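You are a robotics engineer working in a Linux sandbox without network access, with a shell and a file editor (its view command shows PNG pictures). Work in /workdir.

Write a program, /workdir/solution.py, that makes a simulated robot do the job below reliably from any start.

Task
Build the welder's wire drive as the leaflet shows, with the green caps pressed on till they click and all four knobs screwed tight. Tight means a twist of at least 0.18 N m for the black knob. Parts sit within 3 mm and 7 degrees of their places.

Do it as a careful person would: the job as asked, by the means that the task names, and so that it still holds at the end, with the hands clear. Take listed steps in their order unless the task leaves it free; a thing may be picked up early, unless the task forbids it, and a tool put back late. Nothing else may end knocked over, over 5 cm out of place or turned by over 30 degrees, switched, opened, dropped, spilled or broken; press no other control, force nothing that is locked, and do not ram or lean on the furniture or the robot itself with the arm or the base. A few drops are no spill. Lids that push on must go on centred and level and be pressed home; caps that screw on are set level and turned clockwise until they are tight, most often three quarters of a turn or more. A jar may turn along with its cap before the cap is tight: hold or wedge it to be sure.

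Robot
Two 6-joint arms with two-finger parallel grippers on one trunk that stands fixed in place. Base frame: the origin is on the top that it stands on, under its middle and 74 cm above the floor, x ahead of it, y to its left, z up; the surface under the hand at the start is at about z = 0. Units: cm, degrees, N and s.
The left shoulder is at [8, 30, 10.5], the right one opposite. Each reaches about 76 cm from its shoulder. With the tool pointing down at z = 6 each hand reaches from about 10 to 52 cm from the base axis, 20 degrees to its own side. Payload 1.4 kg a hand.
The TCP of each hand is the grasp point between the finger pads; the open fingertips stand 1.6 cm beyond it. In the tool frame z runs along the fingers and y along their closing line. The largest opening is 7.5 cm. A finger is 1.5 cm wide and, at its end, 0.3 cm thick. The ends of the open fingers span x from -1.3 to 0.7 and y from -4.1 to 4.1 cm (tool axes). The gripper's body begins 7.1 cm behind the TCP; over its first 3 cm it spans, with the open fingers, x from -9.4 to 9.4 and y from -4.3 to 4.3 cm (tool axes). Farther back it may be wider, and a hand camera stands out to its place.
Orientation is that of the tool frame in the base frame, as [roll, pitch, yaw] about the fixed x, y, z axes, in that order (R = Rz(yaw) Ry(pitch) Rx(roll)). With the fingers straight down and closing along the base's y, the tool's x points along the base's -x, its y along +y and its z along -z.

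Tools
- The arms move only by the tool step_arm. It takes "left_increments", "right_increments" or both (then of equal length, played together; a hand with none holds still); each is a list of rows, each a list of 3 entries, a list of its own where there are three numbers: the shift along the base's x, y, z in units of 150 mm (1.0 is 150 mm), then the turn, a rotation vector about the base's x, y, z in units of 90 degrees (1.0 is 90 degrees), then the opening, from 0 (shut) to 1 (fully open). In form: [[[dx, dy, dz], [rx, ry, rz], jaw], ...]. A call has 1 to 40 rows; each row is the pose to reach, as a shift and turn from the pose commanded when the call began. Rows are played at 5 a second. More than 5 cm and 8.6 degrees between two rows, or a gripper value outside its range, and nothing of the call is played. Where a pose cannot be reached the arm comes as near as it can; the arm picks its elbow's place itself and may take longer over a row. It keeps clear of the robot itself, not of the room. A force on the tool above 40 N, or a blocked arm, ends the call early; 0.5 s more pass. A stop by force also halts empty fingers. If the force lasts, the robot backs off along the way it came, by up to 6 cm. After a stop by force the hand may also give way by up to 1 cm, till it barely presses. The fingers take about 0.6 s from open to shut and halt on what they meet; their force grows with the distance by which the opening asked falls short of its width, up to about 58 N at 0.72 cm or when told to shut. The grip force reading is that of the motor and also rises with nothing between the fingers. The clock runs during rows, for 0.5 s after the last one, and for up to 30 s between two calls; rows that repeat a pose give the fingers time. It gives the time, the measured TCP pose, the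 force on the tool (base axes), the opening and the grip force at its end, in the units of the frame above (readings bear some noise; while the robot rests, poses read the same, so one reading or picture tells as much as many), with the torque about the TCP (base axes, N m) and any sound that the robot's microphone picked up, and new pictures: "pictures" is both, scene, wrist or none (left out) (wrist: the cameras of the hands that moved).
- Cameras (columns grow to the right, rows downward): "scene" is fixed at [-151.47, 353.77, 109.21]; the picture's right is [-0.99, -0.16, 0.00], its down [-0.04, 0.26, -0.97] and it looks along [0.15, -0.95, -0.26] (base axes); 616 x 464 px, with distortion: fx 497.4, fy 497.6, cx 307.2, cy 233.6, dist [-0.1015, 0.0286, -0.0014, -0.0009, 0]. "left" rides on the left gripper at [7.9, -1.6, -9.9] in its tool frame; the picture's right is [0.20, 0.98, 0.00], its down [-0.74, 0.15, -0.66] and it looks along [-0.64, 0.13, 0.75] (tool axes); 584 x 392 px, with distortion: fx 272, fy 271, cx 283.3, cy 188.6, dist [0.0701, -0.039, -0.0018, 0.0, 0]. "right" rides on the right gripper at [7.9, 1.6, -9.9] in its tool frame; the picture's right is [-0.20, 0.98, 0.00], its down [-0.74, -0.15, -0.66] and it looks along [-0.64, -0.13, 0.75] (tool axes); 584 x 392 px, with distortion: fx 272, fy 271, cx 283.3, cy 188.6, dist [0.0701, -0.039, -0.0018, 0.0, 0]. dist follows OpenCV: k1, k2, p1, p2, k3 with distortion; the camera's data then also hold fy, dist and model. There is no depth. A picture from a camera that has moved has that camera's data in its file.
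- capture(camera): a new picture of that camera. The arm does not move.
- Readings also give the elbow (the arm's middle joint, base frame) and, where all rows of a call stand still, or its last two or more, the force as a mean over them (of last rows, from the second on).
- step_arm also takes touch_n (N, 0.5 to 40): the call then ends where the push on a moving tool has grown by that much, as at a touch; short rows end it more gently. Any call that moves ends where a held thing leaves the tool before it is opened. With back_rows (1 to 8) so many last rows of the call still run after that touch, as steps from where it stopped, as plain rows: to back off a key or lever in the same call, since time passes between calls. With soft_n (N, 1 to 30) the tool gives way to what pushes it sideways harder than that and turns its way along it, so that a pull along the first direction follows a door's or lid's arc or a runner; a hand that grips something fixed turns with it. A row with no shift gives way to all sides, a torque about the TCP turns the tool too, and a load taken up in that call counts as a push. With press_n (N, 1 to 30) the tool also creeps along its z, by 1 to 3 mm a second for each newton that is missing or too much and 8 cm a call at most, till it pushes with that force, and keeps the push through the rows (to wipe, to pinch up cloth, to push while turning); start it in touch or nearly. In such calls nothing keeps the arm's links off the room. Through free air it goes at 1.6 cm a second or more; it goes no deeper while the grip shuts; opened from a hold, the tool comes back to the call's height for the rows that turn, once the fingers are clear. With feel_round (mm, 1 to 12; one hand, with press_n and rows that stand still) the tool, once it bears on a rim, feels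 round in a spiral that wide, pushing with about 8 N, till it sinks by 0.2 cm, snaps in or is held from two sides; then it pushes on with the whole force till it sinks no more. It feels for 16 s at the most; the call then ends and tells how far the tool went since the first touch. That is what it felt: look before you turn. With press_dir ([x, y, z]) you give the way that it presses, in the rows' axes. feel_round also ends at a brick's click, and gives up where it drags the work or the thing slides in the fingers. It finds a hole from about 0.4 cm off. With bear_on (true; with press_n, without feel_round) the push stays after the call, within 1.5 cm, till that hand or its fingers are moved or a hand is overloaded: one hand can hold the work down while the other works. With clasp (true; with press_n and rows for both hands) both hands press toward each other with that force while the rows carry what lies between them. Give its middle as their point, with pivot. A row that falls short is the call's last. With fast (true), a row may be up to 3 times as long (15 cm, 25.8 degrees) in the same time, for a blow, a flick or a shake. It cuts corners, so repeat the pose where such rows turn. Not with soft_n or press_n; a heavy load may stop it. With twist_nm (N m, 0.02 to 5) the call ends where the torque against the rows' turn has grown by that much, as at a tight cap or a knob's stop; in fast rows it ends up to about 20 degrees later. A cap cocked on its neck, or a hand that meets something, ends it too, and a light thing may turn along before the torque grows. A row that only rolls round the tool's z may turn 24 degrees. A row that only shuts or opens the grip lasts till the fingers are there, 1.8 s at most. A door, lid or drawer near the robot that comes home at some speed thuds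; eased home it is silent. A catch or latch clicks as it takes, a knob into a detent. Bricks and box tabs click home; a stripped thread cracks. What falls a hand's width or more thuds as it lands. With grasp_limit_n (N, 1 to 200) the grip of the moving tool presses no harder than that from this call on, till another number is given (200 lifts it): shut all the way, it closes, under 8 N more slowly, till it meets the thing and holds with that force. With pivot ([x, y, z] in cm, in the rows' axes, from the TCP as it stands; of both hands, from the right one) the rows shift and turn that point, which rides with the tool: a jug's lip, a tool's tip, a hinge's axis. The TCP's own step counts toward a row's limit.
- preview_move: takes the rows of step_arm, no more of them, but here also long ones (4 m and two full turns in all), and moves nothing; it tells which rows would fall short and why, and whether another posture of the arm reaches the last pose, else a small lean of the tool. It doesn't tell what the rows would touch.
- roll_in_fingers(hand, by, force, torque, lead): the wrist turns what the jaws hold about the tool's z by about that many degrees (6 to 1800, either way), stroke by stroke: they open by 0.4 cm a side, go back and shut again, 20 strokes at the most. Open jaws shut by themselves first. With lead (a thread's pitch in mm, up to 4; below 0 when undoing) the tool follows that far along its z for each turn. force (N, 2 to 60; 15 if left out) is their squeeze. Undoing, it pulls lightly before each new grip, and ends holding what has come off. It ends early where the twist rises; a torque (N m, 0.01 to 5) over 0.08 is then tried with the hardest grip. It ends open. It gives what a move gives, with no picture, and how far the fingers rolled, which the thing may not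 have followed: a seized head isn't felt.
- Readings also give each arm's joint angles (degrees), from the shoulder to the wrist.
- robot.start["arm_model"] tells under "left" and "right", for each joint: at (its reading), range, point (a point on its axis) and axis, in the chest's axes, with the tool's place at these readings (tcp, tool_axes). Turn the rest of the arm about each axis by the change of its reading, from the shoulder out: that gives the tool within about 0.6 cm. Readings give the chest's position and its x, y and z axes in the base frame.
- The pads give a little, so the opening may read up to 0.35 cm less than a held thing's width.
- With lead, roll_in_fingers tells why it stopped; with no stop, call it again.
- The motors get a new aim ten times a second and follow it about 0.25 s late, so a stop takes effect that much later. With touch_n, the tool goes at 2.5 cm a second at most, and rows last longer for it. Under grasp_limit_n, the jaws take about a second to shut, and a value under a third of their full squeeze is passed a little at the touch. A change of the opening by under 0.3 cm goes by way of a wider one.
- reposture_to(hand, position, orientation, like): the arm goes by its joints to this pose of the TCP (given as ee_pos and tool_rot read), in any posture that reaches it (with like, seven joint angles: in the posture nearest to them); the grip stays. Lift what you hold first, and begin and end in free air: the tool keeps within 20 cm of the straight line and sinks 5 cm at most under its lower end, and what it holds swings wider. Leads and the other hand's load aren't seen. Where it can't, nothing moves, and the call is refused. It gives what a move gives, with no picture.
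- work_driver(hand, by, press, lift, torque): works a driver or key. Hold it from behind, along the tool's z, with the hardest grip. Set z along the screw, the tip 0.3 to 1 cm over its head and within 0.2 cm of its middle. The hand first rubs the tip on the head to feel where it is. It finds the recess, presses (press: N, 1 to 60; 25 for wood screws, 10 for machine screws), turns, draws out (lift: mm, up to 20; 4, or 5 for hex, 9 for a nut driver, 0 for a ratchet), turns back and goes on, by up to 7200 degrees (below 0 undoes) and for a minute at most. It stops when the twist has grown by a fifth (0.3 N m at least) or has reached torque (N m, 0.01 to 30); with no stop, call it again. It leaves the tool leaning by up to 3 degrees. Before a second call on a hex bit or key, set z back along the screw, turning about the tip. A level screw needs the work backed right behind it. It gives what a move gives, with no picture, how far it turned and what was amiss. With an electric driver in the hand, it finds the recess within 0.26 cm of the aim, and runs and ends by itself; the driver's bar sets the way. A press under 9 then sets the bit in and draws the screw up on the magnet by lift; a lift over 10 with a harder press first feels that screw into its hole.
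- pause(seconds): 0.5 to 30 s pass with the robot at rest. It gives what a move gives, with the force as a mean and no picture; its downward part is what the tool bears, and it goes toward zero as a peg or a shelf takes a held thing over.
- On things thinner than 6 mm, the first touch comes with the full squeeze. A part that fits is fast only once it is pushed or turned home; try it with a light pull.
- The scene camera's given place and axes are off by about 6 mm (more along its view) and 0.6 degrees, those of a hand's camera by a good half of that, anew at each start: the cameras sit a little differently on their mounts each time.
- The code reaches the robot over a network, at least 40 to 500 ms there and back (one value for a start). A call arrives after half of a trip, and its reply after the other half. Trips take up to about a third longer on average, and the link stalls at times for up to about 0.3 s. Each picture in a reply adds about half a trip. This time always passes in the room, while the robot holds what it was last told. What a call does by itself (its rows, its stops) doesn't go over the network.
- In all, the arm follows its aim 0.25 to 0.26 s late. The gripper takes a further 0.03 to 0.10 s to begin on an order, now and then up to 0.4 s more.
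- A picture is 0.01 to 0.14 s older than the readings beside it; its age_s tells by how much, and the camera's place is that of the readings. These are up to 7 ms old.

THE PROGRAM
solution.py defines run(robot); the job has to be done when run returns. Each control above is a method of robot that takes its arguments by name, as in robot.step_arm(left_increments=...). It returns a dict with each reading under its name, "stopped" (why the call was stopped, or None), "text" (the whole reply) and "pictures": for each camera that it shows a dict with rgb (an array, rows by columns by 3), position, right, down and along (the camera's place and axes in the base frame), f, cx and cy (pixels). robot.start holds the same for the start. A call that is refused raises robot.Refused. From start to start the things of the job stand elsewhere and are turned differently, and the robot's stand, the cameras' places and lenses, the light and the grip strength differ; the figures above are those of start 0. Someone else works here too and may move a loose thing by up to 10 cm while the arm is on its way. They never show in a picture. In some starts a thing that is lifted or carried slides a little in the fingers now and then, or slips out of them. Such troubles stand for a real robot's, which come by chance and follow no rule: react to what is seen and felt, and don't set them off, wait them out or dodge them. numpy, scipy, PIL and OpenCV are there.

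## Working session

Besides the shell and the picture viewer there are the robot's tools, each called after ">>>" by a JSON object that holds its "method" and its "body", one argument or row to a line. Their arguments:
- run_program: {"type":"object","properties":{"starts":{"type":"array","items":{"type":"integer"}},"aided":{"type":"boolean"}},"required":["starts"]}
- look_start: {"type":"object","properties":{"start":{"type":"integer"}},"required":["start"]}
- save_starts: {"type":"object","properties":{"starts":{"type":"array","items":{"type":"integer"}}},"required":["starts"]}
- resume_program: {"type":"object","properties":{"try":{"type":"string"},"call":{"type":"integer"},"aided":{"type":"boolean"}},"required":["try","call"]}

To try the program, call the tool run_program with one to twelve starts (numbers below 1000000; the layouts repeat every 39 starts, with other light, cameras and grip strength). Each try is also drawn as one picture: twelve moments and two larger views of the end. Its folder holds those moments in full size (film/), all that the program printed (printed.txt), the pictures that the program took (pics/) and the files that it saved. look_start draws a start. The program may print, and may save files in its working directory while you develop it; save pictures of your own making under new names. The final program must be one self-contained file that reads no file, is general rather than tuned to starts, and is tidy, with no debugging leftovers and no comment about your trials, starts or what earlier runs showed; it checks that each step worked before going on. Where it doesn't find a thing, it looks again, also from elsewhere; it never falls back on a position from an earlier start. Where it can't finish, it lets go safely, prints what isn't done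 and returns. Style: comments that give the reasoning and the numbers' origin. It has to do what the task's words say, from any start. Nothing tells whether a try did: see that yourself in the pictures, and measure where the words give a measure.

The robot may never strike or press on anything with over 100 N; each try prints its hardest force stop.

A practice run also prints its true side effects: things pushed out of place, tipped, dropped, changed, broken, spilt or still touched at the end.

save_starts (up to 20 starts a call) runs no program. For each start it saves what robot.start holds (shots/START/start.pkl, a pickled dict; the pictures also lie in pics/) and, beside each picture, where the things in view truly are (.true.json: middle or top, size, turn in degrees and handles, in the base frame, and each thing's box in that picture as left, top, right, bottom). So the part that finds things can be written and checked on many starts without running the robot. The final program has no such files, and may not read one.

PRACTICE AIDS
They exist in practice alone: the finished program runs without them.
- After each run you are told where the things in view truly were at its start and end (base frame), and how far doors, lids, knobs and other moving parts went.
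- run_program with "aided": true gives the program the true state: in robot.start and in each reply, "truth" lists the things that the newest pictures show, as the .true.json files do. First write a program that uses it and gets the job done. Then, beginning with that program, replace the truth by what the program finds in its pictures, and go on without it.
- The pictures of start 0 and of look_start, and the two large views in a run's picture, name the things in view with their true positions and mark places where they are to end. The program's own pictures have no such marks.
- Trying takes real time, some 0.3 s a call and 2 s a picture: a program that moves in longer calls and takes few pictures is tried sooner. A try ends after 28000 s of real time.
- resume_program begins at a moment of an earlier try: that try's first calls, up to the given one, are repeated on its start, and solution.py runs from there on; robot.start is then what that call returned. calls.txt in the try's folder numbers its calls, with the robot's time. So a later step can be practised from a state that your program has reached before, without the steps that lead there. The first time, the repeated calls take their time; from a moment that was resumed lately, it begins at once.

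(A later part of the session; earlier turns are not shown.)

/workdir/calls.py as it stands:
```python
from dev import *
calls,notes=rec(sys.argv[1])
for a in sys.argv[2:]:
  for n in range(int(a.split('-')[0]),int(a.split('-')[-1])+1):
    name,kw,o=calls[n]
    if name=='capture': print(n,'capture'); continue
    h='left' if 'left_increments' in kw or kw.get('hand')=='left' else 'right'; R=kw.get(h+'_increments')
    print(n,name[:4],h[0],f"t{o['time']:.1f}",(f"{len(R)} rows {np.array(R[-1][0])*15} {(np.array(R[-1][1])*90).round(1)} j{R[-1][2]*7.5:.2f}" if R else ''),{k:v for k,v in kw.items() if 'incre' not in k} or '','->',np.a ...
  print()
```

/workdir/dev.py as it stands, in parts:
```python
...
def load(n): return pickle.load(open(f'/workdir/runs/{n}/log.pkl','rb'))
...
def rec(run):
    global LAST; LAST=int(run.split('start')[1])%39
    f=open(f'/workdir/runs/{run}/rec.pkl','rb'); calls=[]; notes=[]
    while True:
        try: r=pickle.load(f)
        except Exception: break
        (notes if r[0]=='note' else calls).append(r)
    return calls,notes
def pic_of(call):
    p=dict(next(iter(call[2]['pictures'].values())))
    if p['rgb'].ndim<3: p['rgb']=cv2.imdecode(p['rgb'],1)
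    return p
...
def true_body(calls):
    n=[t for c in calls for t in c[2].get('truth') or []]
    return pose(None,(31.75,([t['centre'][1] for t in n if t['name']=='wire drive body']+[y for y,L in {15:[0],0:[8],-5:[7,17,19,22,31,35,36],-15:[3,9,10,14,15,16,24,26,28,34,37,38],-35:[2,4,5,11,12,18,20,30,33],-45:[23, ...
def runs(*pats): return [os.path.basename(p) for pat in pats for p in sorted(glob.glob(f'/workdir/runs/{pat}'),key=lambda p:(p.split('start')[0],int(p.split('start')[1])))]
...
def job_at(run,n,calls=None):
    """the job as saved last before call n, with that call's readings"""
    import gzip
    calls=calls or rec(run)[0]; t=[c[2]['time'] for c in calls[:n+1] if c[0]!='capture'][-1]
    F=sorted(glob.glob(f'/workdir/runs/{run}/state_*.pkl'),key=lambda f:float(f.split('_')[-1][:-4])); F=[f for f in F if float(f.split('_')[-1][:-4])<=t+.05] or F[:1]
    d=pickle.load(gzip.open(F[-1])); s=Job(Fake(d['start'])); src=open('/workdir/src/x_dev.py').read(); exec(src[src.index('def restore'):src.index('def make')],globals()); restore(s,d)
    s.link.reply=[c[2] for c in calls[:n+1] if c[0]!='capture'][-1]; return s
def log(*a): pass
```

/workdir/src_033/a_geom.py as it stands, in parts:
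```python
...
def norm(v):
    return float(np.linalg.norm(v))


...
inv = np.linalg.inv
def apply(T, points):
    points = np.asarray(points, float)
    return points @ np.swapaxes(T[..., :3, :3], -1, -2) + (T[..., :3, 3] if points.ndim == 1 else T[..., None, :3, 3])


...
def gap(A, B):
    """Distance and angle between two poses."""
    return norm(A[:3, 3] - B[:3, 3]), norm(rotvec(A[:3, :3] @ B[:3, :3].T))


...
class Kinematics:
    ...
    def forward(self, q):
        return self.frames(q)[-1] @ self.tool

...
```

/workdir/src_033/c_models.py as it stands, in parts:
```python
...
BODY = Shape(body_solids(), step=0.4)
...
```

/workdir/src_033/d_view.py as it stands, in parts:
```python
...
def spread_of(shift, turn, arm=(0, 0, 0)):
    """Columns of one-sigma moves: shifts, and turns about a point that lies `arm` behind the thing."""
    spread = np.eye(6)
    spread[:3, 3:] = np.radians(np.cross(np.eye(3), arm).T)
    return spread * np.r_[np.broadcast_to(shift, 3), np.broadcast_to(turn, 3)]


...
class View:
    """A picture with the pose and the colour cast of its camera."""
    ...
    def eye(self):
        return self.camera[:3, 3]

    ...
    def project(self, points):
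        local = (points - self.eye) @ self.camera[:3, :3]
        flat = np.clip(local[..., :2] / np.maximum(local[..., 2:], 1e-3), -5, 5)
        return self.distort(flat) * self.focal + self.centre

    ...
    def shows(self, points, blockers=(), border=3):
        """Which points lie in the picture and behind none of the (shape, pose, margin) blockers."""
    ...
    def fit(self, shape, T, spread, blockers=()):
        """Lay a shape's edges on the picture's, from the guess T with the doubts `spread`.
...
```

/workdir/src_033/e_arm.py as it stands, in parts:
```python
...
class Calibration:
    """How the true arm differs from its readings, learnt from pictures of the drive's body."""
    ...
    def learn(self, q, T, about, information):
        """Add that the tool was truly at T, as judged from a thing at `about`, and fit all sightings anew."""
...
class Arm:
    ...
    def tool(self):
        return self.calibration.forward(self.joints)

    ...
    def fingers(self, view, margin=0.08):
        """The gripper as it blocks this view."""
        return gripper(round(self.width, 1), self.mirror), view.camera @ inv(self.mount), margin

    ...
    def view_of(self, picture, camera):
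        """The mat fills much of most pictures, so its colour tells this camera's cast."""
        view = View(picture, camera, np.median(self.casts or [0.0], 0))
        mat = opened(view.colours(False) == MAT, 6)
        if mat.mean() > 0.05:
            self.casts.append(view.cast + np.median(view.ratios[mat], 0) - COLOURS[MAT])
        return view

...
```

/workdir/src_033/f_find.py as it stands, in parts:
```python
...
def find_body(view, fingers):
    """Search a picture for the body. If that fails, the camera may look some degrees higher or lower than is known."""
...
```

```bash
cd /workdir && cat > t63.py <<'E'
"""outliers among survey pictures"""
from dev import *
from multiprocessing import Pool
cv2.setNumThreads(1)
def one(run):
    try: calls,notes=rec(run); s=job_at(run,0,calls)
    except Exception: return []
    end=int([l for l in open(f'runs/{run}/log.txt') if 'SURVEY' in l][0].split()[0]); out=[]
    for n in range(6,min(end,36)+1):
        if calls[n][0]!='capture': continue
        A=[a for a in s.arms if a.name==calls[n][1]['camera']]
        if not A: continue
        a=A[0]; k=max(i for i in range(n) if calls[i][0]!='capture'); j=max(i for i in range(k) if calls[i][0]!='capture')
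        s.link.reply=calls[j][2]; q0=a.joints; s.link.reply=calls[k][2]; v=a.view_of(pic_of(calls[n]),a.tool@a.mount); f=a.fingers(v)
        if v.shows(apply(s.bench.body,BODY.points),[f]).mean()<.5: continue
        m=v.fit(BODY,s.bench.body,spread_of(.2,.5,s.bench.body[:3,3]-v.eye),[f])
        if m.support<.36: m=find_body(v,f)
        out.append((run,n,a.name[0],a.joints,a.joints-q0,len(list(calls[k][1].values())[0]),calls[k][2]['time']-calls[j][2]['time'],m.support,np.array(gap(m.T,s.bench.body)) if m.T is not None else np.array([99,99]),norm((apply(a.read_pose,a.model.wrist)-a.model.base)[:2]),a.calibration.load(a.joints)[1]))
    return out
if __name__=='__main__':
    out=sum(Pool(2).map(one,runs('020*','022*','032*','033_start3[2-9]','033_start43','033_start80'),1),[]); pickle.dump(out,open('outl.pkl','wb')); print(len(out))
    for o in out:
        if o[8][0]>.6 or o[3][1]<-43: print(o[0],o[1],o[2],o[3].round(),o[4].round(),o[5],f'{o[6]:.1f}s sup {o[7]:.2f}',o[8],f'wr {o[9]:.1f} load {o[10]:.1f}')
E
timeout 560 python t63.py
```

```text
445
020_start3 10 r [ -3. -56. 134.  59.  64.  78.] [-47. -54.  50. -20. -29.  28.] 14 4.0s sup 0.55 [0.09 0.23] wr 7.7 load -1.2
020_start9 10 r [ -1. -54. 134.  56.  67.  78.] [-47. -54.  52. -21. -29.  28.] 26 6.3s sup 0.56 [0.08 0.25] wr 8.9 load -0.9
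022_start41 8 r [-46. -47. 116.  83.  48.  65.] [-46. -30.  16.   2. -42.  65.] 19 5.2s sup 0.52 [0.1  0.24] wr 6.9 load -1.0
022_start41 16 r [-17. -61. 134.  67.  79.  53.] [ 10. -29.  11.   5. -10.  77.] 13 4.7s sup 0.53 [0.09 0.28] wr 5.4 load -1.8
022_start44 8 r [  5. -44. 127.  68. 101. -64.] [  5. -27.  27. -12.  11. -64.] 13 4.0s sup 0.51 [0.05 0.14] wr 10.9 load -0.1
022_start44 10 r [-32. -52. 129.  69.  68.  56.] [-37.  -8.   2.   1. -34. 119.] 30 7.4s sup 0.49 [0.04 0.22] wr 7.9 load -1.0
022_start44 12 r [ 30. -45. 131.  62. 111. 103.] [62.  7.  2. -7. 43. 47.] 6 2.5s sup 0.52 [0.05 0.06] wr 11.2 load -0.0
022_start48 10 r [ -4. -56. 134.  59.  66.  76.] [-60. -45.  26.  -6. -47.  71.] 27 6.8s sup 0.60 [0.09 0.32] wr 8.0 load -1.1
022_start49 10 r [ -6. -56. 135.  59.  61.  73.] [-51. -53.  49. -19. -31.  24.] 14 4.0s sup 0.56 [0.06 0.19] wr 7.9 load -1.1
022_start49 14 r [   4.  -51.  128.   62.   84. -101.] [ -11.  -31.   10.    1.   18. -175.] 27 7.7s sup 0.57 [0.14 0.24] wr 8.9 load -0.7
022_start50 12 r [  9. -52. 125.  69. 100. -56.] [ -15.  -14.   11.  -11.  -12. -165.] 29 7.4s sup 0.55 [0.15 0.63] wr 7.5 load -1.0
022_start51 8 r [-13. -47. 140.  47. 101. -98.] [-13. -31.  39. -34.  11. -98.] 16 4.4s sup 0.56 [0.1  0.22] wr 12.1 load 0.1
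022_start51 10 r [-31. -52. 128.  71.  68.  54.] [-18.  -5. -12.  24. -33. 153.] 32 7.5s sup 0.52 [0.1  0.25] wr 7.6 load -1.0
022_start51 12 r [ 33. -45. 130.  64. 112. 103.] [64.  7.  2. -6. 44. 49.] 7 2.5s sup 0.54 [0.06 0.13] wr 11.0 load -0.0
022_start53 10 r [ -0. -61. 125.  77.  55.  38.] [-54. -61.  34.   2. -58.  -3.] 25 6.9s sup 0.58 [0.07 0.19] wr 3.2 load -2.2
022_start53 16 r [  18.  -44.  124.   63.   93. -111.] [   6.   -3.  -21.   28.   38. -202.] 35 10.1s sup 0.57 [0.08 0.13] wr 11.0 load -0.0
022_start54 10 r [  5. -56. 127.  62.  57.  60.] [-42. -51.  40. -15. -38.  10.] 22 5.8s sup 0.60 [0.1  0.18] wr 6.7 load -1.4
022_start57 8 r [  4. -47. 127.  68. 101. -65.] [  4. -30.  27. -13.  11. -65.] 13 3.9s sup 0.56 [0.1  0.19] wr 9.6 load -0.4
022_start57 10 r [-31. -55. 127.  71.  69.  57.] [-35.  -8.   0.   3. -32. 122.] 31 7.3s sup 0.55 [0.08 0.19] wr 6.2 load -1.4
022_start57 12 r [ 38. -46. 130.  64. 115. 111.] [69.  9.  3. -7. 46. 54.] 7 2.5s sup 0.57 [0.08 0.22] wr 10.6 load -0.2
022_start62 8 r [-63. -48. 118.  78.  46.  70.] [-63. -30.  18.  -3. -44.  70.] 21 5.4s sup 0.50 [0.09 0.11] wr 7.5 load -0.9
022_start62 10 r [  4. -52. 128.  68. 116. 100.] [ 67.  -4.  10. -10.  70.  30.] 10 3.1s sup 0.55 [0.12 0.19] wr 8.0 load -0.9
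022_start62 12 r [-24. -46. 129.  62.  88. -68.] [ -28.    6.    0.   -5.  -28. -168.] 27 6.5s sup 0.51 [0.09 0.22] wr 10.8 load -0.1
022_start62 16 r [-39. -58. 135.  61.  77.  60.] [ -1. -64.  45. -14. -14.  97.] 17 5.6s sup 0.52 [0.1  0.21] wr 7.2 load -1.3
032_start16 10 r [ -8. -58. 135.  59.  62.  76.] [-62. -47.  28.  -4. -49.  71.] 29 7.0s sup 0.56 [0.05 0.16] wr 7.3 load -1.3
032_start16 16 r [  16.  -46.  124.   62.   93. -110.] [   3.   -5.  -20.   27.   34. -205.] 34 9.1s sup 0.58 [0.1  0.15] wr 10.3 load -0.3
032_start20 8 r [-45. -45. 118.  83.  47.  69.] [-45. -27.  17.   2. -43.  69.] 19 5.1s sup 0.57 [0.11 0.1 ] wr 8.2 load -0.7
032_start20 10 r [ 10. -57. 129.  68. 107. 102.] [ 55. -13.  11. -15.  60.  32.] 10 3.2s sup 0.57 [0.29 0.78] wr 5.9 load -1.5
032_start20 16 r [-14. -57. 137.  66.  79.  60.] [  7. -32.  18.  -7.   5.  16.] 6 4.3s sup 0.58 [0.17 0.27] wr 7.0 load -1.3
032_start21 29 l [ -6. -52. 134.  67.  40.  47.] [-52. -51.  44. -12. -58. -25.] 11 3.8s sup 0.52 [0.19 0.27] wr 8.6 load -0.9
032_start26 10 r [ -5. -57. 132.  62.  64.  75.] [-63. -57.  42. -17. -53.  31.] 30 7.7s sup 0.56 [0.06 0.14] wr 7.2 load -1.3
032_start27 21 l [  5. -47. 139.  49.  52.  85.] [  5. -18.  54.  -1. -38.  85.] 19 5.1s sup 0.47 [0.09 0.28] wr 12.0 load -0.0
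032_start28 10 r [ -4. -54. 135.  57.  62.  78.] [-57. -43.  25.  -8. -46.  73.] 28 6.9s sup 0.56 [0.08 0.26] wr 8.7 load -0.9
032_start28 14 r [  -8.  -48.  130.   68.   70. -104.] [ -22.  -30.   13.    6.    5. -180.] 26 7.1s sup 0.58 [0.14 0.22] wr 9.5 load -0.5
032_start29 10 r [-43. -43. 128.  63.  73.  63.] [-46. -15.  -2.   0. -60. 131.] 32 8.0s sup 0.56 [0.05 0.3 ] wr 11.7 load 0.1
033_start32 8 r [-39. -46. 129.  59.  83.  99.] [-39. -28.  28. -22.  -7.  99.] 22 5.9s sup 0.52 [0.04 0.15] wr 11.3 load -0.0
033_start32 10 r [ -37.  -48.  137.   52.   97. -106.] [   2.   -3.    8.   -7.   14. -205.] 33 8.0s sup 0.59 [0.03 0.17] wr 11.4 load -0.1
033_start32 12 r [  7. -52. 126.  77. 107. -38.] [ 44.  -4. -11.  26.  10.  68.] 9 3.0s sup 0.56 [0.04 0.16] wr 6.4 load -1.3
033_start32 28 r [127. -22. 123.  81. 112. 110.] [173. -46.  53.  15.  25.  78.] 38 10.3s sup 0.08 [  7.71 105.81] wr 16.9 load 2.1
033_start33 8 r [ -19.  -49.  140.   46.   95. -100.] [ -19.  -32.   40.  -35.    5. -100.] 16 5.0s sup 0.58 [0.01 0.24] wr 11.7 load -0.1
033_start33 10 r [-31. -52. 128.  69.  65.  59.] [-13.  -3. -12.  23. -30. 159.] 32 8.2s sup 0.54 [0.04 0.15] wr 7.7 load -1.0
033_start33 12 r [ 29. -45. 131.  63. 108. 106.] [61.  7.  2. -6. 42. 47.] 7 3.0s sup 0.56 [0.03 0.11] wr 11.1 load -0.0
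033_start34 10 r [ -7. -58. 134.  60.  60.  72.] [-53. -53.  47. -16. -33.  21.] 13 4.1s sup 0.52 [0.07 0.28] wr 7.1 load -1.4
033_start34 14 r [ -10.  -50.  129.   68.   70. -110.] [ -25.  -28.   10.    8.    4. -183.] 27 7.9s sup 0.54 [0.07 0.1 ] wr 8.9 load -0.7
033_start37 10 r [  0. -54. 134.  59.  68.  81.] [-55. -45.  27.  -9. -43.  76.] 28 6.9s sup 0.58 [0.09 0.18] wr 8.5 load -0.9
033_start37 14 r [  4. -48. 128.  63.  87. -99.] [ -12.  -31.   12.   -2.   17. -177.] 27 7.7s sup 0.58 [0.08 0.16] wr 9.9 load -0.4
033_start38 10 r [ -6. -55. 135.  59.  63.  74.] [-61. -57.  44. -17. -53.  33.] 31 7.9s sup 0.61 [0.05 0.16] wr 8.4 load -1.0
033_start38 14 r [  -3.  -48.  129.   67.   76. -102.] [ -19.  -30.   12.    6.    6. -178.] 26 7.7s sup 0.63 [0.14 0.24] wr 9.6 load -0.4
033_start39 31 l [ 13. -52. 142.  42.  62.  66.] [-25. -20.  24. -32. -43.  28.] 13 5.4s sup 0.61 [0.08 0.3 ] wr 11.2 load -0.4
033_start39 33 l [  22.  -48.  123.   62.   80. -105.] [   9.    4.  -20.   20.   18. -171.] 32 8.7s sup 0.56 [0.12 0.22] wr 9.7 load -0.4
033_start43 8 r [  6. -45. 128.  68. 102. -64.] [  6. -28.  27. -13.  12. -64.] 13 4.2s sup 0.52 [0.06 0.21] wr 10.5 load -0.2
033_start43 10 r [-30. -53. 128.  69.  69.  55.] [-36.  -8.   0.   2. -33. 119.] 30 7.4s sup 0.50 [0.05 0.18] wr 7.4 load -1.1
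033_start80 8 r [-12. -48. 140.  45. 103. -99.] [-13. -30.  39. -35.  13. -99.] 16 4.8s sup 0.58 [0.16 0.34] wr 12.2 load 0.1
033_start80 10 r [-33. -52. 128.  71.  68.  50.] [-21.  -5. -12.  25. -35. 149.] 32 7.8s sup 0.54 [0.17 0.24] wr 7.4 load -1.1
```

```bash
cd /workdir && python - <<'E'
from dev import *
for run in '033_start29','033_start30':
    calls,_=rec(run); s=job_at(run,0,calls); a=s.arms[0]; S=a.calibration.sightings; TB=true_body(calls)
    c=Calibration(a.model); c.sightings=[S[0],S[1],S[3],S[4]]; c.learn(*S[5][:3],np.eye(6)*1e4)
    p=pic_of(calls[10]); print(run,np.linalg.svd(S[2][1][:3,:3])[1])
    for t in calls[10][2]['truth'][:7]:
        P=apply(s.bench.body@inv(TB),t['centre']); print('  ',t['name'],t['centre'],{k:v for k,v in t.items() if 'box' in k},[View(p,T@a.mount).project(P).round() for T in (c.forward(S[2][0]),S[2][1])])
E
grep -n "" runs/033_start29/calls.txt | sed -n 7,13p | cut -c1-200; ls runs/033_start29/pics | head -12
```

```text
033_start29 [1. 1. 1.]
   white drive gear [17.9, -51.1, 0.6] {} [array([194., 192.]), array([163., 223.])]
   grooved steel roller [19.3, -9.5, 1.1] {} [array([ -580., -1100.]), array([-825., -820.])]
   blue pressure arm [37.1, -19.1, 2.6] {} [array([ 253., -231.]), array([ 154., -174.])]
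   red tensioner [50.7, -27.9, 0.8] {} [array([ 339., -113.]), array([263., -83.])]
   black pressure roller [55.1, -12.5, 0.6] {} [array([ 377., -401.]), array([ 254., -332.])]
   yellow wire guide [36.8, -4.3, 1.4] {} [array([   98., -1170.]), array([-137., -959.])]
   white drive gear [18.7, -37.3, 0.6] {} [array([148., 110.]), array([ 97., 151.])]
033_start30 [1. 1. 1.]
   white drive gear [24.6, -12.8, 1.5] {} [array([  94., -207.]), array([ 130., -109.])]
   white drive gear [38.1, -72.2, 1.2] {} [array([298., 277.]), array([300., 305.])]
   grooved steel roller [51.7, -66.4, 0.6] {} [array([341., 225.]), array([343., 252.])]
   blue pressure arm [11.7, -64.7, 1.7] {} [array([164., 356.]), array([163., 384.])]
   black pressure roller [36.4, -58.4, 1.5] {} [array([290., 238.]), array([292., 265.])]
   yellow wire guide [19.1, -40.4, 1.4] {} [array([159., 208.]), array([167., 235.])]
   brass pinion [44.4, -16.0, 2.1] {} [array([ 341., -110.]), array([340., -42.])]
7:7 15.3 s step_arm
8:8 15.6 s capture
9:9 24.7 s step_arm
10:10 25.0 s capture
11:11 29.9 s step_arm
12:12 30.2 s capture
13:13 35.7 s step_arm
000_left.json
000_left.png
000_right.json
000_right.png
000_scene.json
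000_scene.png
002_right.json
002_right.png
005_left.json
005_left.png
007_right.json
007_right.png
```

```bash
cd /workdir && cat src/e_arm.py
```

```text
# ----------------------------------------------------------------------------
# An arm. Poses are given as they truly are; the calibration turns them into motor readings.
# ----------------------------------------------------------------------------
ELBOW, HAND = 6, 14  # where these begin in an arm's list of balls


class Trouble(Exception):
    """A step did not work; the caller looks again and tries anew."""


class Calibration:
    """How the true arm differs from its readings, learnt from pictures of the drive's body."""

    # One sigma of: six joint offsets, four sags in degrees per N m, the hand's shift and turn, and the stand's.
    # The stand is loose sideways because the first sight of the body, errors and all, fixes the map's frame.
    SPREAD = np.r_[[2.5] * 6, 0.1, 0.1, 0.6, 0.6, [0.15] * 3, [0.4] * 3, 2.5, 2.5, 0.25, 0.7, 0.7, 4]

    def __init__(self, model):
        self.model = model
        self.sightings = []
        self.adopt(np.zeros(len(self.SPREAD)))

    def adopt(self, state):
        self.state, errors = state, state * self.SPREAD
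        self.offsets, self.sag = errors[:6], np.pad(errors[6:10], 1)
        self.hand = moved(np.eye(4), errors[10:16], np.zeros(3))
        self.stand = moved(np.eye(4), errors[16:], self.model.base)

    def load(self, q):
        """Roughly the torque of the arm's weight on each joint in N m: four masses of 0.7 to 1.4 kg."""
        model, frames = self.model, self.model.frames(q)
        masses = ((1, 1.4, model.points[1:3].mean(0)), (2, 1.0, model.points[2:4].mean(0)),
                  (3, 0.85, model.points[4]), (5, 0.7, apply(model.tool, (-4, 0, -10))))
        torques = []
        for joint, frame in enumerate(frames):
            pivot = apply(frame, model.points[joint])
            lever = sum(mass * (apply(frames[link], at) - pivot) for link, mass, at in masses if link >= joint)
            torques.append(0.0981 * np.sum(np.cross(Z, lever) * (frame[..., :3, :3] @ model.axes[joint]), -1))
        return np.stack(torques, -1)

    def forward(self, q):
        return self.stand @ self.model.forward(q + self.offsets + self.sag * self.load(q)) @ self.hand

    def inverse(self, T, rough=False):
        q = self.model.inverse(inv(self.stand) @ T @ inv(self.hand)) - self.offsets
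        return q if rough else q - self.sag * self.load(q)

    def learn(self, q, T, about, information):
        """Add that the tool was truly at T, as judged from a thing at `about`, and fit all sightings anew."""
        play = spread_of(0.06, 0.15, about - T[:3, 3])  # the joints' play, which no model can take up
        doubt = inv(information + 1e-6 * np.eye(6)) + play @ play.T
        self.sightings.append((q, T, about, inv(np.linalg.cholesky(doubt))))
        joints, poses, points, weights = map(np.array, zip(*self.sightings))

        def misfit(state):
            self.adopt(state)
            errors = self.forward(joints) @ inv(poses)
            misses = np.hstack([apply(errors, points[:, None])[:, 0] - points, rotvec(errors)])
            return np.r_[(weights @ misses[..., None]).ravel(), state]

        self.adopt(least_squares(misfit, self.state, method="lm", ftol=1e-3).x)


class Arm:
    def __init__(self, link, name):
        self.link, self.name = link, name
        self.mirror = 1 if name == "right" else -1
        start = link.reply
        chest = pose(np.array(start["chest axes"]).T, start["chest position"])
        self.model = Kinematics(start["arm_model"][name], chest)
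        self.calibration = Calibration(self.model)
        self.aim, self.opening = self.joints, self.width
        self.held = self.hold = None  # a part in the fingers, and the tool's pose in that part's frame
        picture = start["pictures"][name]
        axes = Rotation.from_matrix(np.array([picture[key] for key in ("right", "down", "along")]).T).as_matrix()
        self.mount = inv(self.read_pose) @ pose(axes, picture["position"])
        self.mounts, self.casts = [], []
        self.view = self.find_mount(picture)

    def reading(self, key):
        return self.link.reply[f"{self.name}_{key}"]

    @property
    def read_pose(self):
        return pose(Rotation.from_euler("xyz", self.reading("tool_rot"), degrees=True).as_matrix(), self.reading("ee_pos"))

    @property
    def joints(self):
        return self.model.inverse(self.read_pose)

    @property
    def tool(self):
        return self.calibration.forward(self.joints)

    @property
    def width(self):
        return self.reading("width")

    @property
    def base(self):
        return apply(self.calibration.stand, self.model.base)

    def fingers(self, view, margin=0.08):
        """The gripper as it blocks this view."""
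        return gripper(round(self.width, 1), self.mirror), view.camera @ inv(self.mount), margin

    def blockers(self, view):
        return [self.fingers(view)] + ([(self.held.shape, self.held.T, 0.1)] if self.held else [])

    def view_of(self, picture, camera):
        """The mat fills much of most pictures, so its colour tells this camera's cast."""
        view = View(picture, camera, np.median(self.casts or [0.0], 0))
        mat = opened(view.colours(False) == MAT, 6)
        if mat.mean() > 0.05:
            self.casts.append(view.cast + np.median(view.ratios[mat], 0) - COLOURS[MAT])
        return view

    def find_mount(self, picture):
        """Find where the camera truly sits on the hand from the fingers' outline in its picture."""
        view, shape = self.view_of(picture, self.mount), gripper(round(self.width, 2), self.mirror)
        match = view.fit(shape, np.eye(4), spread_of(0.3, 0.2, shape.middle - view.eye))
        self.mounts.append((match.support, inv(match.T) @ self.mount))
        self.mount = max(self.mounts, key=lambda found: found[0])[1]
        return view.seen_from(self.tool @ self.mount)

    def picture(self):
        return self.link.robot.capture(camera=self.name)["pictures"][self.name]

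    def look(self):
        self.view = self.view_of(self.picture(), self.tool @ self.mount)
        return self.view

    def balls(self, q, width, as_read=False):
        """The centres and radii of balls that make up the arm: one for its foot, five for the upper arm, then the rest."""
        frames = self.model.frames(q if as_read else q + self.calibration.offsets)
        stand, tool = (np.eye(4), self.model.forward(q)) if as_read else (self.calibration.stand, self.calibration.forward(q))
        joints = np.stack([apply(stand @ frames[n], self.model.points[n]) for n in range(5)], -2)
        along, hand = np.r_[0, np.arange(1, 3, 0.2), 3, 3.5, 4], hand_balls(width, self.mirror)
        links = np.maximum(1 - abs(along[:, None] - np.arange(5)), 0) @ joints
        radii = np.interp(along, (0, 1, 1.2, 1.4, 1.6, 2.8, 3), (5.0, 4.6, 4.0, 4.0, 3.3, 3.2, 4.0))
        return np.concatenate([links, apply(tool, hand[:, :3])], -2), np.r_[radii, hand[:, 3]]

    def bulk(self, q, width):
        """The balls that have to keep off the room. The links bulge to 5.5 cm at their motors."""
        points, radii = self.balls(q, width)
        radii[:HAND] = 5.5
        return points[..., ELBOW:, :], radii[ELBOW:]

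    def rows(self, postures, opening):
        """Postures as the rows of a call. They count from the last command, the `aim`."""
        start, jaw = self.model.forward(self.aim), float(np.clip(opening / 7.5, 0, 1))
        return {f"{self.name}_increments": [[((T - start)[:3, 3] / 15).tolist(), (rotvec(T @ inv(start)) / 90).tolist(), jaw]
                                            for T in self.model.forward(np.array(postures))]}

    def may_pass(self, tools, opening):
        """Ask the robot whether it would let the tool through a few poses. Three rows before them lead there in free air."""
        way = self.calibration.inverse(np.array(tools))
        lead = np.linspace(self.aim, [way[0, 0], 0, 100, 70, 90, way[0, 5]], 4)[1:]
        with contextlib.suppress(self.link.robot.Refused):
            return not re.match("[^(]*[4-9]", self.link.robot.preview_move(**self.rows([*lead, *way], opening))["text"])

    def play(self, postures, opening=None, **options):
        """Play postures, and tell whether all were played."""
        self.opening = self.opening if opening is None else opening
        for first in range(0, len(postures), 40):
            batch = np.array(postures[first:first + 40])
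            reply = self.link.call("step_arm", **self.rows(batch, self.opening), **options)
            if reply["stopped"] or "out of reach" in reply["text"]:
                self.aim = self.joints
                return False
            self.aim = batch[-1]
        return True

    def follow(self, corners, opening=None):
        """Go through these postures on straight lines in joint space, within the limits of a row."""
        postures, start = [], self.aim
        for end in corners:
            poses = self.model.forward(np.linspace(start, end, 9))
            count = int(8 * max(max(np.divide(gap(A, B), (4.0, 7.5))) for A, B in zip(poses, poses[1:]))) + 1
            postures += list(np.linspace(start, end, count + 1)[1:])
            start = end
        whole = self.play(postures + postures[-1:] * max(5 - len(postures), 1), opening)
        # No reading gives the command, but in free air a joint comes to rest within 1.3 degrees of it.
        self.aim = np.clip(self.aim, self.joints - 1.3, self.joints + 1.3)
        return whole

    def slide(self, T, step=1.0, rest=0, **options):
        """Go to T on a straight line, so many cm a row, and stay there for `rest` rows."""
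        start = self.calibration.forward(self.aim)
        count = int(max(np.divide(gap(start, T), (step, 6.0)))) + 1
        poses = np.array([blend(start, T, min(n / count, 1)) for n in range(1, count + rest + 1)])
        postures = list(itertools.takewhile(lambda q: self.model.margin(q) > -2, self.calibration.inverse(poses)))
        return self.play(postures, **options) and len(postures) == len(poses)

    def shift(self, by, step=0.4, **options):
        """Move the command by so much, into whatever may be in the way."""
        return self.slide(shifted(self.calibration.forward(self.aim), by), step, **options)

    def rub(self):
        """Rub with about 3 N on what the tool bears on, along a growing seven-pointed star. Tells whether it sank in."""
        start, middle, swing = self.tool, -0.65 * Z, 0.6
        for n in range(16):
            way, radius = rot(Z, 1080 / 7 * n) @ X, 0.17 + 0.015 * n
            self.slide(shifted(start, middle + swing * way), 0.25)
            went = self.tool[:3, 3] - start[:3, 3]
            log('    rub', f'{swing:.2f} {went @ way:.2f}', went, rotvec(self.tool @ inv(start)), self.reading('wrist_force'))
            if went[2] < -0.25:
                return True
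            # Friction shortens the strokes and the soft wrist slants them, so the command learns to make up for both.
            swing = np.clip(swing + 0.5 * (radius - went @ way), 0.4, 1.3)
            middle = np.clip(middle - 0.25 * went * [1, 1, 0], -0.65, 0.65)
        return False

    def reach(self, T, tolerance=0.1):
        """Go to T, and work off what friction leaves of the way. More than 1.5 cm in all is not friction."""
        whole, added = self.slide(T, rest=1), 0
        for n in range(7):
            short = T[:3, 3] - self.tool[:3, 3]
            added += short
            if not whole or norm(short) < tolerance + 0.04 * max(n - 2, 0) or norm(added) > 1.5:
                break
            whole = self.play([self.aim + self.calibration.inverse(T) - self.joints] * 2)
        return whole

    def raised(self, q, height):
        """The posture with the tool lifted from the shoulder, which no limit of the wrist can hinder."""
        return q - np.degrees(height / norm(self.model.forward(q)[:2, 3] - self.model.base[:2])) * np.eye(6)[1]

    def grip(self, opening, **options):
        return self.play([self.aim], opening, **options)


class Link:
    """The robot, its newest readings, and how many caps it has heard click on and not pop off again."""

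    def __init__(self, robot):
        self.robot, self.reply, self.clicks = robot, robot.start, 0

    def call(self, control, **arguments):
        try:
            self.reply = getattr(self.robot, control)(**arguments)
        except self.robot.Refused as refusal:
            raise Trouble(f"{control} was refused: {refusal}") from refusal
        heard = " ".join(re.findall("heard:.*", self.reply["text"]))
        self.clicks += len(re.findall("snap|click", heard)) - heard.count("pop")
        return self.reply
```

```bash
cd /workdir && cat src/j_job.py
```

```text
# ----------------------------------------------------------------------------
# The robot at the bench: getting its bearings and searching.
# ----------------------------------------------------------------------------
class Scout:
    def __init__(self, robot):
        self.link = Link(robot)
        self.bench = Bench([Arm(self.link, name) for name in ("right", "left")])
        self.arms = []  # those that are calibrated
        self.chance = np.random.default_rng(0)

    def travel(self, arm, posture, opening=None):
        """Go to a posture through free air, with the other arm out of the way."""
        for other in self.bench.arms:
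            if other is not arm and abs(other.aim - PARK).max() > 5:
                other.follow(plan_way(self.bench, other, PARK, other.width))
        room = 2.5 if arm in self.arms else 4.0
        if not arm.follow(plan_way(self.bench, arm, posture, max(arm.width, opening or 0), room), opening):
            raise Trouble(f"the {arm.name} arm was stopped on its way: {self.link.reply['stopped']}")

    def locate_body(self):
        """Swing each hand over the table in front of the robot until the body shows."""
        arms = self.bench.arms
        for arm in arms:
            arm.follow([arm.aim - 20 * np.eye(6)[1], PARK], 3.5)
            arm.find_mount(arm.picture())
        for lean, swings in (15, (0, 30, 55)), (0, (42, 15, -15)), (30, (42, 15, -15)), (8, (70, 50, 25, 0, -30)):
            for arm in arms:
                for inward in swings:
                    turn = rot(Z, inward * arm.mirror)
                    T = pose(turn @ rot(Y, -lean) @ DOWN, arm.base + turn @ (20, 0, 17 + lean / 5))
                    self.travel(arm, arm.model.inverse(T), 7.5)
                    view = arm.look()
                    match = find_body(view, arm.fingers(view))
                    if match.support > 0.38:
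                        middle = view.at_height(view.project(match.T[:3, 3]), PLATE_HEIGHT)
                        self.bench.body = pose(rot(Z, heading(match.T[:3, 0])), middle)
                        self.learn(arm, view, match)
                        return arm
        raise Trouble("the drive's body is nowhere to be seen")

    def learn(self, arm, view, match):
        """The body stands still, so where it seems to be tells where the camera truly is."""
        body = self.bench.body
        view.camera = body @ inv(match.T) @ view.camera
        arm.calibration.learn(arm.joints, view.camera @ inv(arm.mount), apply(body, BODY.middle), match.information)

    def calibrate(self, arm):
        """Look at the body in postures as unlike as can be. An arm that cannot get near enough stays unused."""
        bench, sightings = self.bench, arm.calibration.sightings
        points = apply(bench.body, BODY.points[BODY.points[:, 2] > -0.2][::12]) + 0.3 * Z
        arm.opening, tried = 7.5, [PARK, arm.aim]
        for _ in range(10):
            bench.digest()
            options = viewpoints(bench, arm, points, np.ones(len(points)), (20, 42), self.chance, 3 if len(sightings) > 2 else 5)
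            if len(sightings) >= 6:
                break
            if not options:
                continue
            tried.append(max(options, key=lambda option: option[1].mean() ** 0.5 * np.mean(option[1] > 0) ** 2 * min(
                norm((option[0] - q) * [1, 1, 1, 1, 1, 0.3]) for q in tried))[0])
            try:
                self.travel(arm, tried[-1])
            except Trouble:
                continue
            view = arm.look()
            fingers = arm.fingers(view)
            match = view.fit(BODY, bench.body, spread_of(0.5, 2, bench.body[:3, 3] - view.eye), [fingers])
            if match.support < 0.42 or not sightings:
                match = find_body(view, fingers)
            if match.support > 0.38 and np.less(gap(match.T, bench.body), (15, 20)).all():
                self.learn(arm, view, match)
                if len(sightings) > 3:
                    bench.notice(arm, view)
        if len(sightings) > 3:
            self.arms.append(arm)

    def look_at(self, points, weights, distances):
        """Take the picture that shows most of these points."""
        options = []
        for arm in self.arms:
            arm.opening = 0.5  # nearly shut fingers hide the least
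            for posture, quality in viewpoints(self.bench, arm, points, weights, distances, self.chance):
                options.append((quality @ weights / (1 + abs(posture - arm.aim).max() / 400), arm, posture))
        for _, arm, posture in sorted(options, key=lambda option: -option[0])[:3]:
            try:
                self.travel(arm, posture, 0.5)
            except Trouble:
                continue
            self.bench.notice(arm, arm.look())
            return

    def search(self, kind=None, distances=(26, 42)):
        """Take a picture of where an unknown part, or one of that kind, most likely is."""
        bench, floor = self.bench, self.bench.floor
        reach = np.min([np.linalg.norm(CELLS - arm.base, axis=2) for arm in self.arms], 0)
        beside = np.linalg.norm(CELLS - bench.body[:3, 3], axis=2)
        # A part that has so far shown badly is likely a small covered patch, in the plate's shade, or taken for a look-alike.
        odd = floor.unknown & (patches(floor.unknown)[1] * CELL ** 2 < 40)
        odd |= opened(cells_round(apply(bench.body, SURROUND)) & ~floor.bare & (floor.board < 0), 2) & bool(kind)
        for part in bench.loose:
            if kind in FAMILY[part.kind][1] and (part.distance > 22 or part.kind == kind):
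                odd |= cells_round(part.middle + circle(1.5, 0))
        open_ground = floor.unknown * np.exp(-np.maximum(floor.blocked, 0) / 12) + (floor.hunch + 0.02) * (floor.blocked < 2)
        interest = (np.where(odd, 6 / (1 + floor.looked / 2) ** 3, open_ground / (1 + floor.looked) ** 3)
                    * (reach < 72) * (CELLS[..., 0] > 0) / (1 + (beside / 50) ** 12))
        interest = (interest * ~cells_round(apply(bench.body, HOUSING.solids[0])))[::3, ::3]
        wanted = interest > 0.01 * interest.max()
        self.look_at(CELLS[::3, ::3][wanted] + Z, interest[wanted], distances)

    def missing(self):
        have = [part.kind for part in self.bench.loose + self.bench.built]
        return [kind for kind, count in KIT.items() if have.count(kind) < count]

    def get_bearings(self):
        first = self.locate_body()
        for arm in sorted(self.bench.arms, key=lambda arm: arm is not first):
            if norm(arm.base - self.bench.body[:3, 3]) < 62 or arm is first:  # from farther off it could not see the body well
                self.calibrate(arm)
        if not self.arms:
            raise Trouble("no hand sees the drive's body well enough")
        for _ in range(18):
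            if not self.missing():
                break
            self.search()
```

```bash
cd /workdir && cat t62.py; python calls.py 033_start29 6-12; ls runs/033_start29/pics | head -20; cat dev.py | head -80
```

```text
"""t62.py RUNS: residuals of the sightings in the first state"""
from dev import *
for run in runs(*sys.argv[1:]):
    try: s=job_at(run,int(os.environ.get('N',0)))
    except Exception as e: print(run,e); continue
    for a in s.arms:
        c=a.calibration; q,T,P,W=map(np.array,zip(*c.sightings)); E=c.forward(q)@inv(T); M=np.hstack([apply(E,P[:,None])[:,0]-P,rotvec(E)])
        r=np.linalg.norm((W@M[...,None])[...,0],axis=1)
        print(run,a.name,r.round(1) if len(r)<12 else (len(r),np.median(r).round(1),np.sort(r)[-4:].round(1)),'prior',round(norm(c.state),1),'offsets',c.offsets.round(1),'base',a.base.round(1))
6 capture
7 step r t15.3 15 rows [ -1.99 -13.62  -1.92] [-54.7  24.   54.6] j7.50  -> [ 24.02 -43.6   18.08] [-144.8  -30.6 -125.5] w 7.49 0.1 F [-0.1, 0.6, 0.1] [0.02, 0.0, 0.04] 
8 capture
9 step r t24.7 38 rows [-5.59 13.89  2.32] [  85.6  -79.2 -125.2] j7.50  -> [ 18.29 -30.18  19.86] [136.3  10.4  84.7] w 7.49 0.1 F [1.6, 1.3, -4.0] [-0.11, 0.05, -0.09] 
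10 capture
11 step r t29.9 10 rows [ 5.47 -4.9  -7.69] [ -0.2   5.  -31.4] j7.50  -> [ 23.09 -34.32  12.15] [143.6  11.2  56.7] w 7.49 0.1 F [-0.3, -2.6, 1.0] [0.07, 0.12, 0.08] 
12 capture

000_left.json
000_left.png
000_right.json
000_right.png
000_scene.json
000_scene.png
002_right.json
002_right.png
005_left.json
005_left.png
007_right.json
007_right.png
010_right.json
010_right.png
013_right.json
013_right.png
016_right.json
016_right.png
019_right.json
019_right.png
import os
os.environ['OMP_NUM_THREADS']=os.environ['OPENBLAS_NUM_THREADS']='1'
import glob,pickle,time,sys
for _f in sorted(glob.glob('/workdir/src/[a-w]_*.py')): exec(compile(open(_f).read(),_f,'exec'))
from mont import mont
np.set_printoptions(precision=2,suppress=True,linewidth=170)
def campose(p): return pose(Rotation.from_matrix(np.array([p['right'],p['down'],p['along']]).T).as_matrix(),p['position'])
def load(n): return pickle.load(open(f'/workdir/runs/{n}/log.pkl','rb'))
def draw(view,rgb,items,scale=2,box=None,gamma=1.0):
    im=(255*(rgb[:,:,::-1]/255.)**gamma).astype('uint8')
    x0,y0,x1,y1=[int(v) for v in box] if box is not None else (0,0,584,392)
    im=np.pad(im,((300,300),(300,300),(0,0)))[y0+300:y1+300,x0+300:x1+300]
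    im=cv2.resize(im,None,fx=scale,fy=scale,interpolation=cv2.INTER_CUBIC)
    for shape,T,bl,col in items:
        for p in view.outline(shape,T,bl)[1]:
            cv2.circle(im,tuple(np.round(((p-[x0,y0]+.5)*scale-.5)*4).astype(int).tolist()),3 if scale>1.5 else 1,col,-1,cv2.LINE_AA,2)
    return np.ascontiguousarray(im[::-1,::-1])
def tune(make,P,free,obs,iters=6,prior=0.15,verbose=True):
    """obs: groups sharing one pose error: dict(views=[(view,T0,arg,blockers)], about, spread, state)"""
    from scipy.spatial import cKDTree
    P0=dict(P); n=len(free)
    for it in range(iters):
        cache={}
        def shapes(arg):
            if arg not in cache:
                S=make(P,arg); D=[]
                key=lambda S:np.hstack([S.points,0.3*S.sides.sum(0)])
                for k in free:
                    S2=make({**P,k:P[k]+0.002},arg); d,i=cKDTree(key(S2)).query(key(S)); dd=S2.points[i]-S.points
                    t=unit(S.strokes); dd-=t*np.sum(dd*t,1,keepdims=True); dd[np.linalg.norm(dd,axis=1)>0.01]=0; D.append(dd/0.002)
                cache[arg]=S,np.array(D).reshape(n,-1,3) if n else np.zeros((0,len(S.points),3)),cKDTree(S.points)
            return cache[arg]
        H=np.eye(n)/prior**2; g=np.array([(P0[k]-P[k]) for k in free])/prior**2; back=[]; sup=[]
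        blur=max(0.7,o_blur*0.7**it)
        for o in obs:
            m=o['spread'].shape[1]; A=np.zeros((n+m,n+m)); b=np.zeros(n+m); A[n:,n:]=np.eye(m); b[n:]=-o['state']; ch=o['spread']@o['state']
            for v,T0,arg,bl in o['views']:
                S,D,tree=shapes(arg); T=moved(T0,ch,o['about']); pts,px,nr,ln=v.outline(S,T,bl)
                if len(pts)<5: continue
                idx=tree.query(apply(inv(T),pts))[1]
                push=np.stack([np.sum((v.project(pts+.01*a)-px)*nr,1)*100 for a in (X,Y,Z)],1)
                J=np.hstack([np.einsum('kni,ni->nk',D[:,idx],push@T[:3,:3]),np.hstack([push,np.radians(np.cross(pts-o['about']-ch[:3],push))])@o['spread']])
                off,st=v.crossings(px,nr,3*blur+1); sh=st*np.exp(-.5*np.minimum((off/blur)**2,60)); sup.append(sh.max(1)@ln/ln.sum())
                sh*=(ln/5/(0.15+sh.sum(1)))[:,None]/blur**2
                A+=(J.T*sh.sum(1))@J; b+=(sh*off).sum(1)@J
            K=np.linalg.inv(A[n:,n:]); H+=A[:n,:n]-A[:n,n:]@K@A[n:,:n]; g+=b[:n]-A[:n,n:]@K@b[n:]; back.append((K,A[n:,:n],b[n:]))
        d=np.linalg.solve(H,g)
        for k,x in zip(free,d): P[k]+=x
        for o,(K,B,b) in zip(obs,back): o['state']=o['state']+K@(b-B@d)
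    if verbose: print('support',np.mean(sup).round(3),' '.join(f'{k}={P[k]:.3f}({s:.2f})' for k,s in zip(free,np.sqrt(np.diag(np.linalg.inv(H))))))
    return P
o_blur=1.5
MIR={'left':-1,'right':1}
def mount_of(shots,h):
    R=[]
    for s in [s for s in shots if s['h']==h][:6]:
        v=View(s['pic'],inv(s['T'])@campose(s['pic'])); G=gripper(round(s['w'],2),MIR[h]); M=v.fit(G,np.eye(4),spread_of(.3,.2,G.middle-v.eye)); R.append((M.support,inv(M.T)@v.camera))
    return max(R,key=lambda r:r[0])[1],R
def fing(s,v,mount,g=.08): return (gripper(round(s['w'],1),MIR[s['h']]),v.camera@inv(mount),g)
NAME={'white drive gear':'gear','brass pinion':'pinion','grooved steel roller':'steel','black pressure roller':'roller','green axle cap':'cap','black knob':'knob','blue pressure arm':'arm','red tensioner':'tensioner','yellow wire guide':'yellow','orange middle guide':'orange'}
def rec(run):
    global LAST; LAST=int(run.split('start')[1])%39
    f=open(f'/workdir/runs/{run}/rec.pkl','rb'); calls=[]; notes=[]
    while True:
        try: r=pickle.load(f)
        except Exception: break
        (notes if r[0]=='note' else calls).append(r)
    return calls,notes
def pic_of(call):
    p=dict(next(iter(call[2]['pictures'].values())))
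    if p['rgb'].ndim<3: p['rgb']=cv2.imdecode(p['rgb'],1)
    return p
class Fake:
    def __init__(s,start): s.start=start; s.Refused=KeyError; s.asked=0
    def preview_move(s,**k): s.asked+=1; return dict(text="every row")
def true_body(calls):
    n=[t for c in calls for t in c[2].get('truth') or []]
    return pose(None,(31.75,([t['centre'][1] for t in n if t['name']=='wire drive body']+[y for y,L in {15:[0],0:[8],-5:[7,17,19,22,31,35,36],-15:[3,9,10,14,15,16,24,26,28,34,37,38],-35:[2,4,5,11,12,18,20,30,33],-45:[23,29]}.items() if LAST in L]+[5])[0],6.2))
def runs(*pats): return [os.path.basename(p) for pat in pats for p in sorted(glob.glob(f'/workdir/runs/{pat}'),key=lambda p:(p.split('start')[0],int(p.split('start')[1])))]
def crop(v,pic,point,cm,items=(),size=200,text=None):
```

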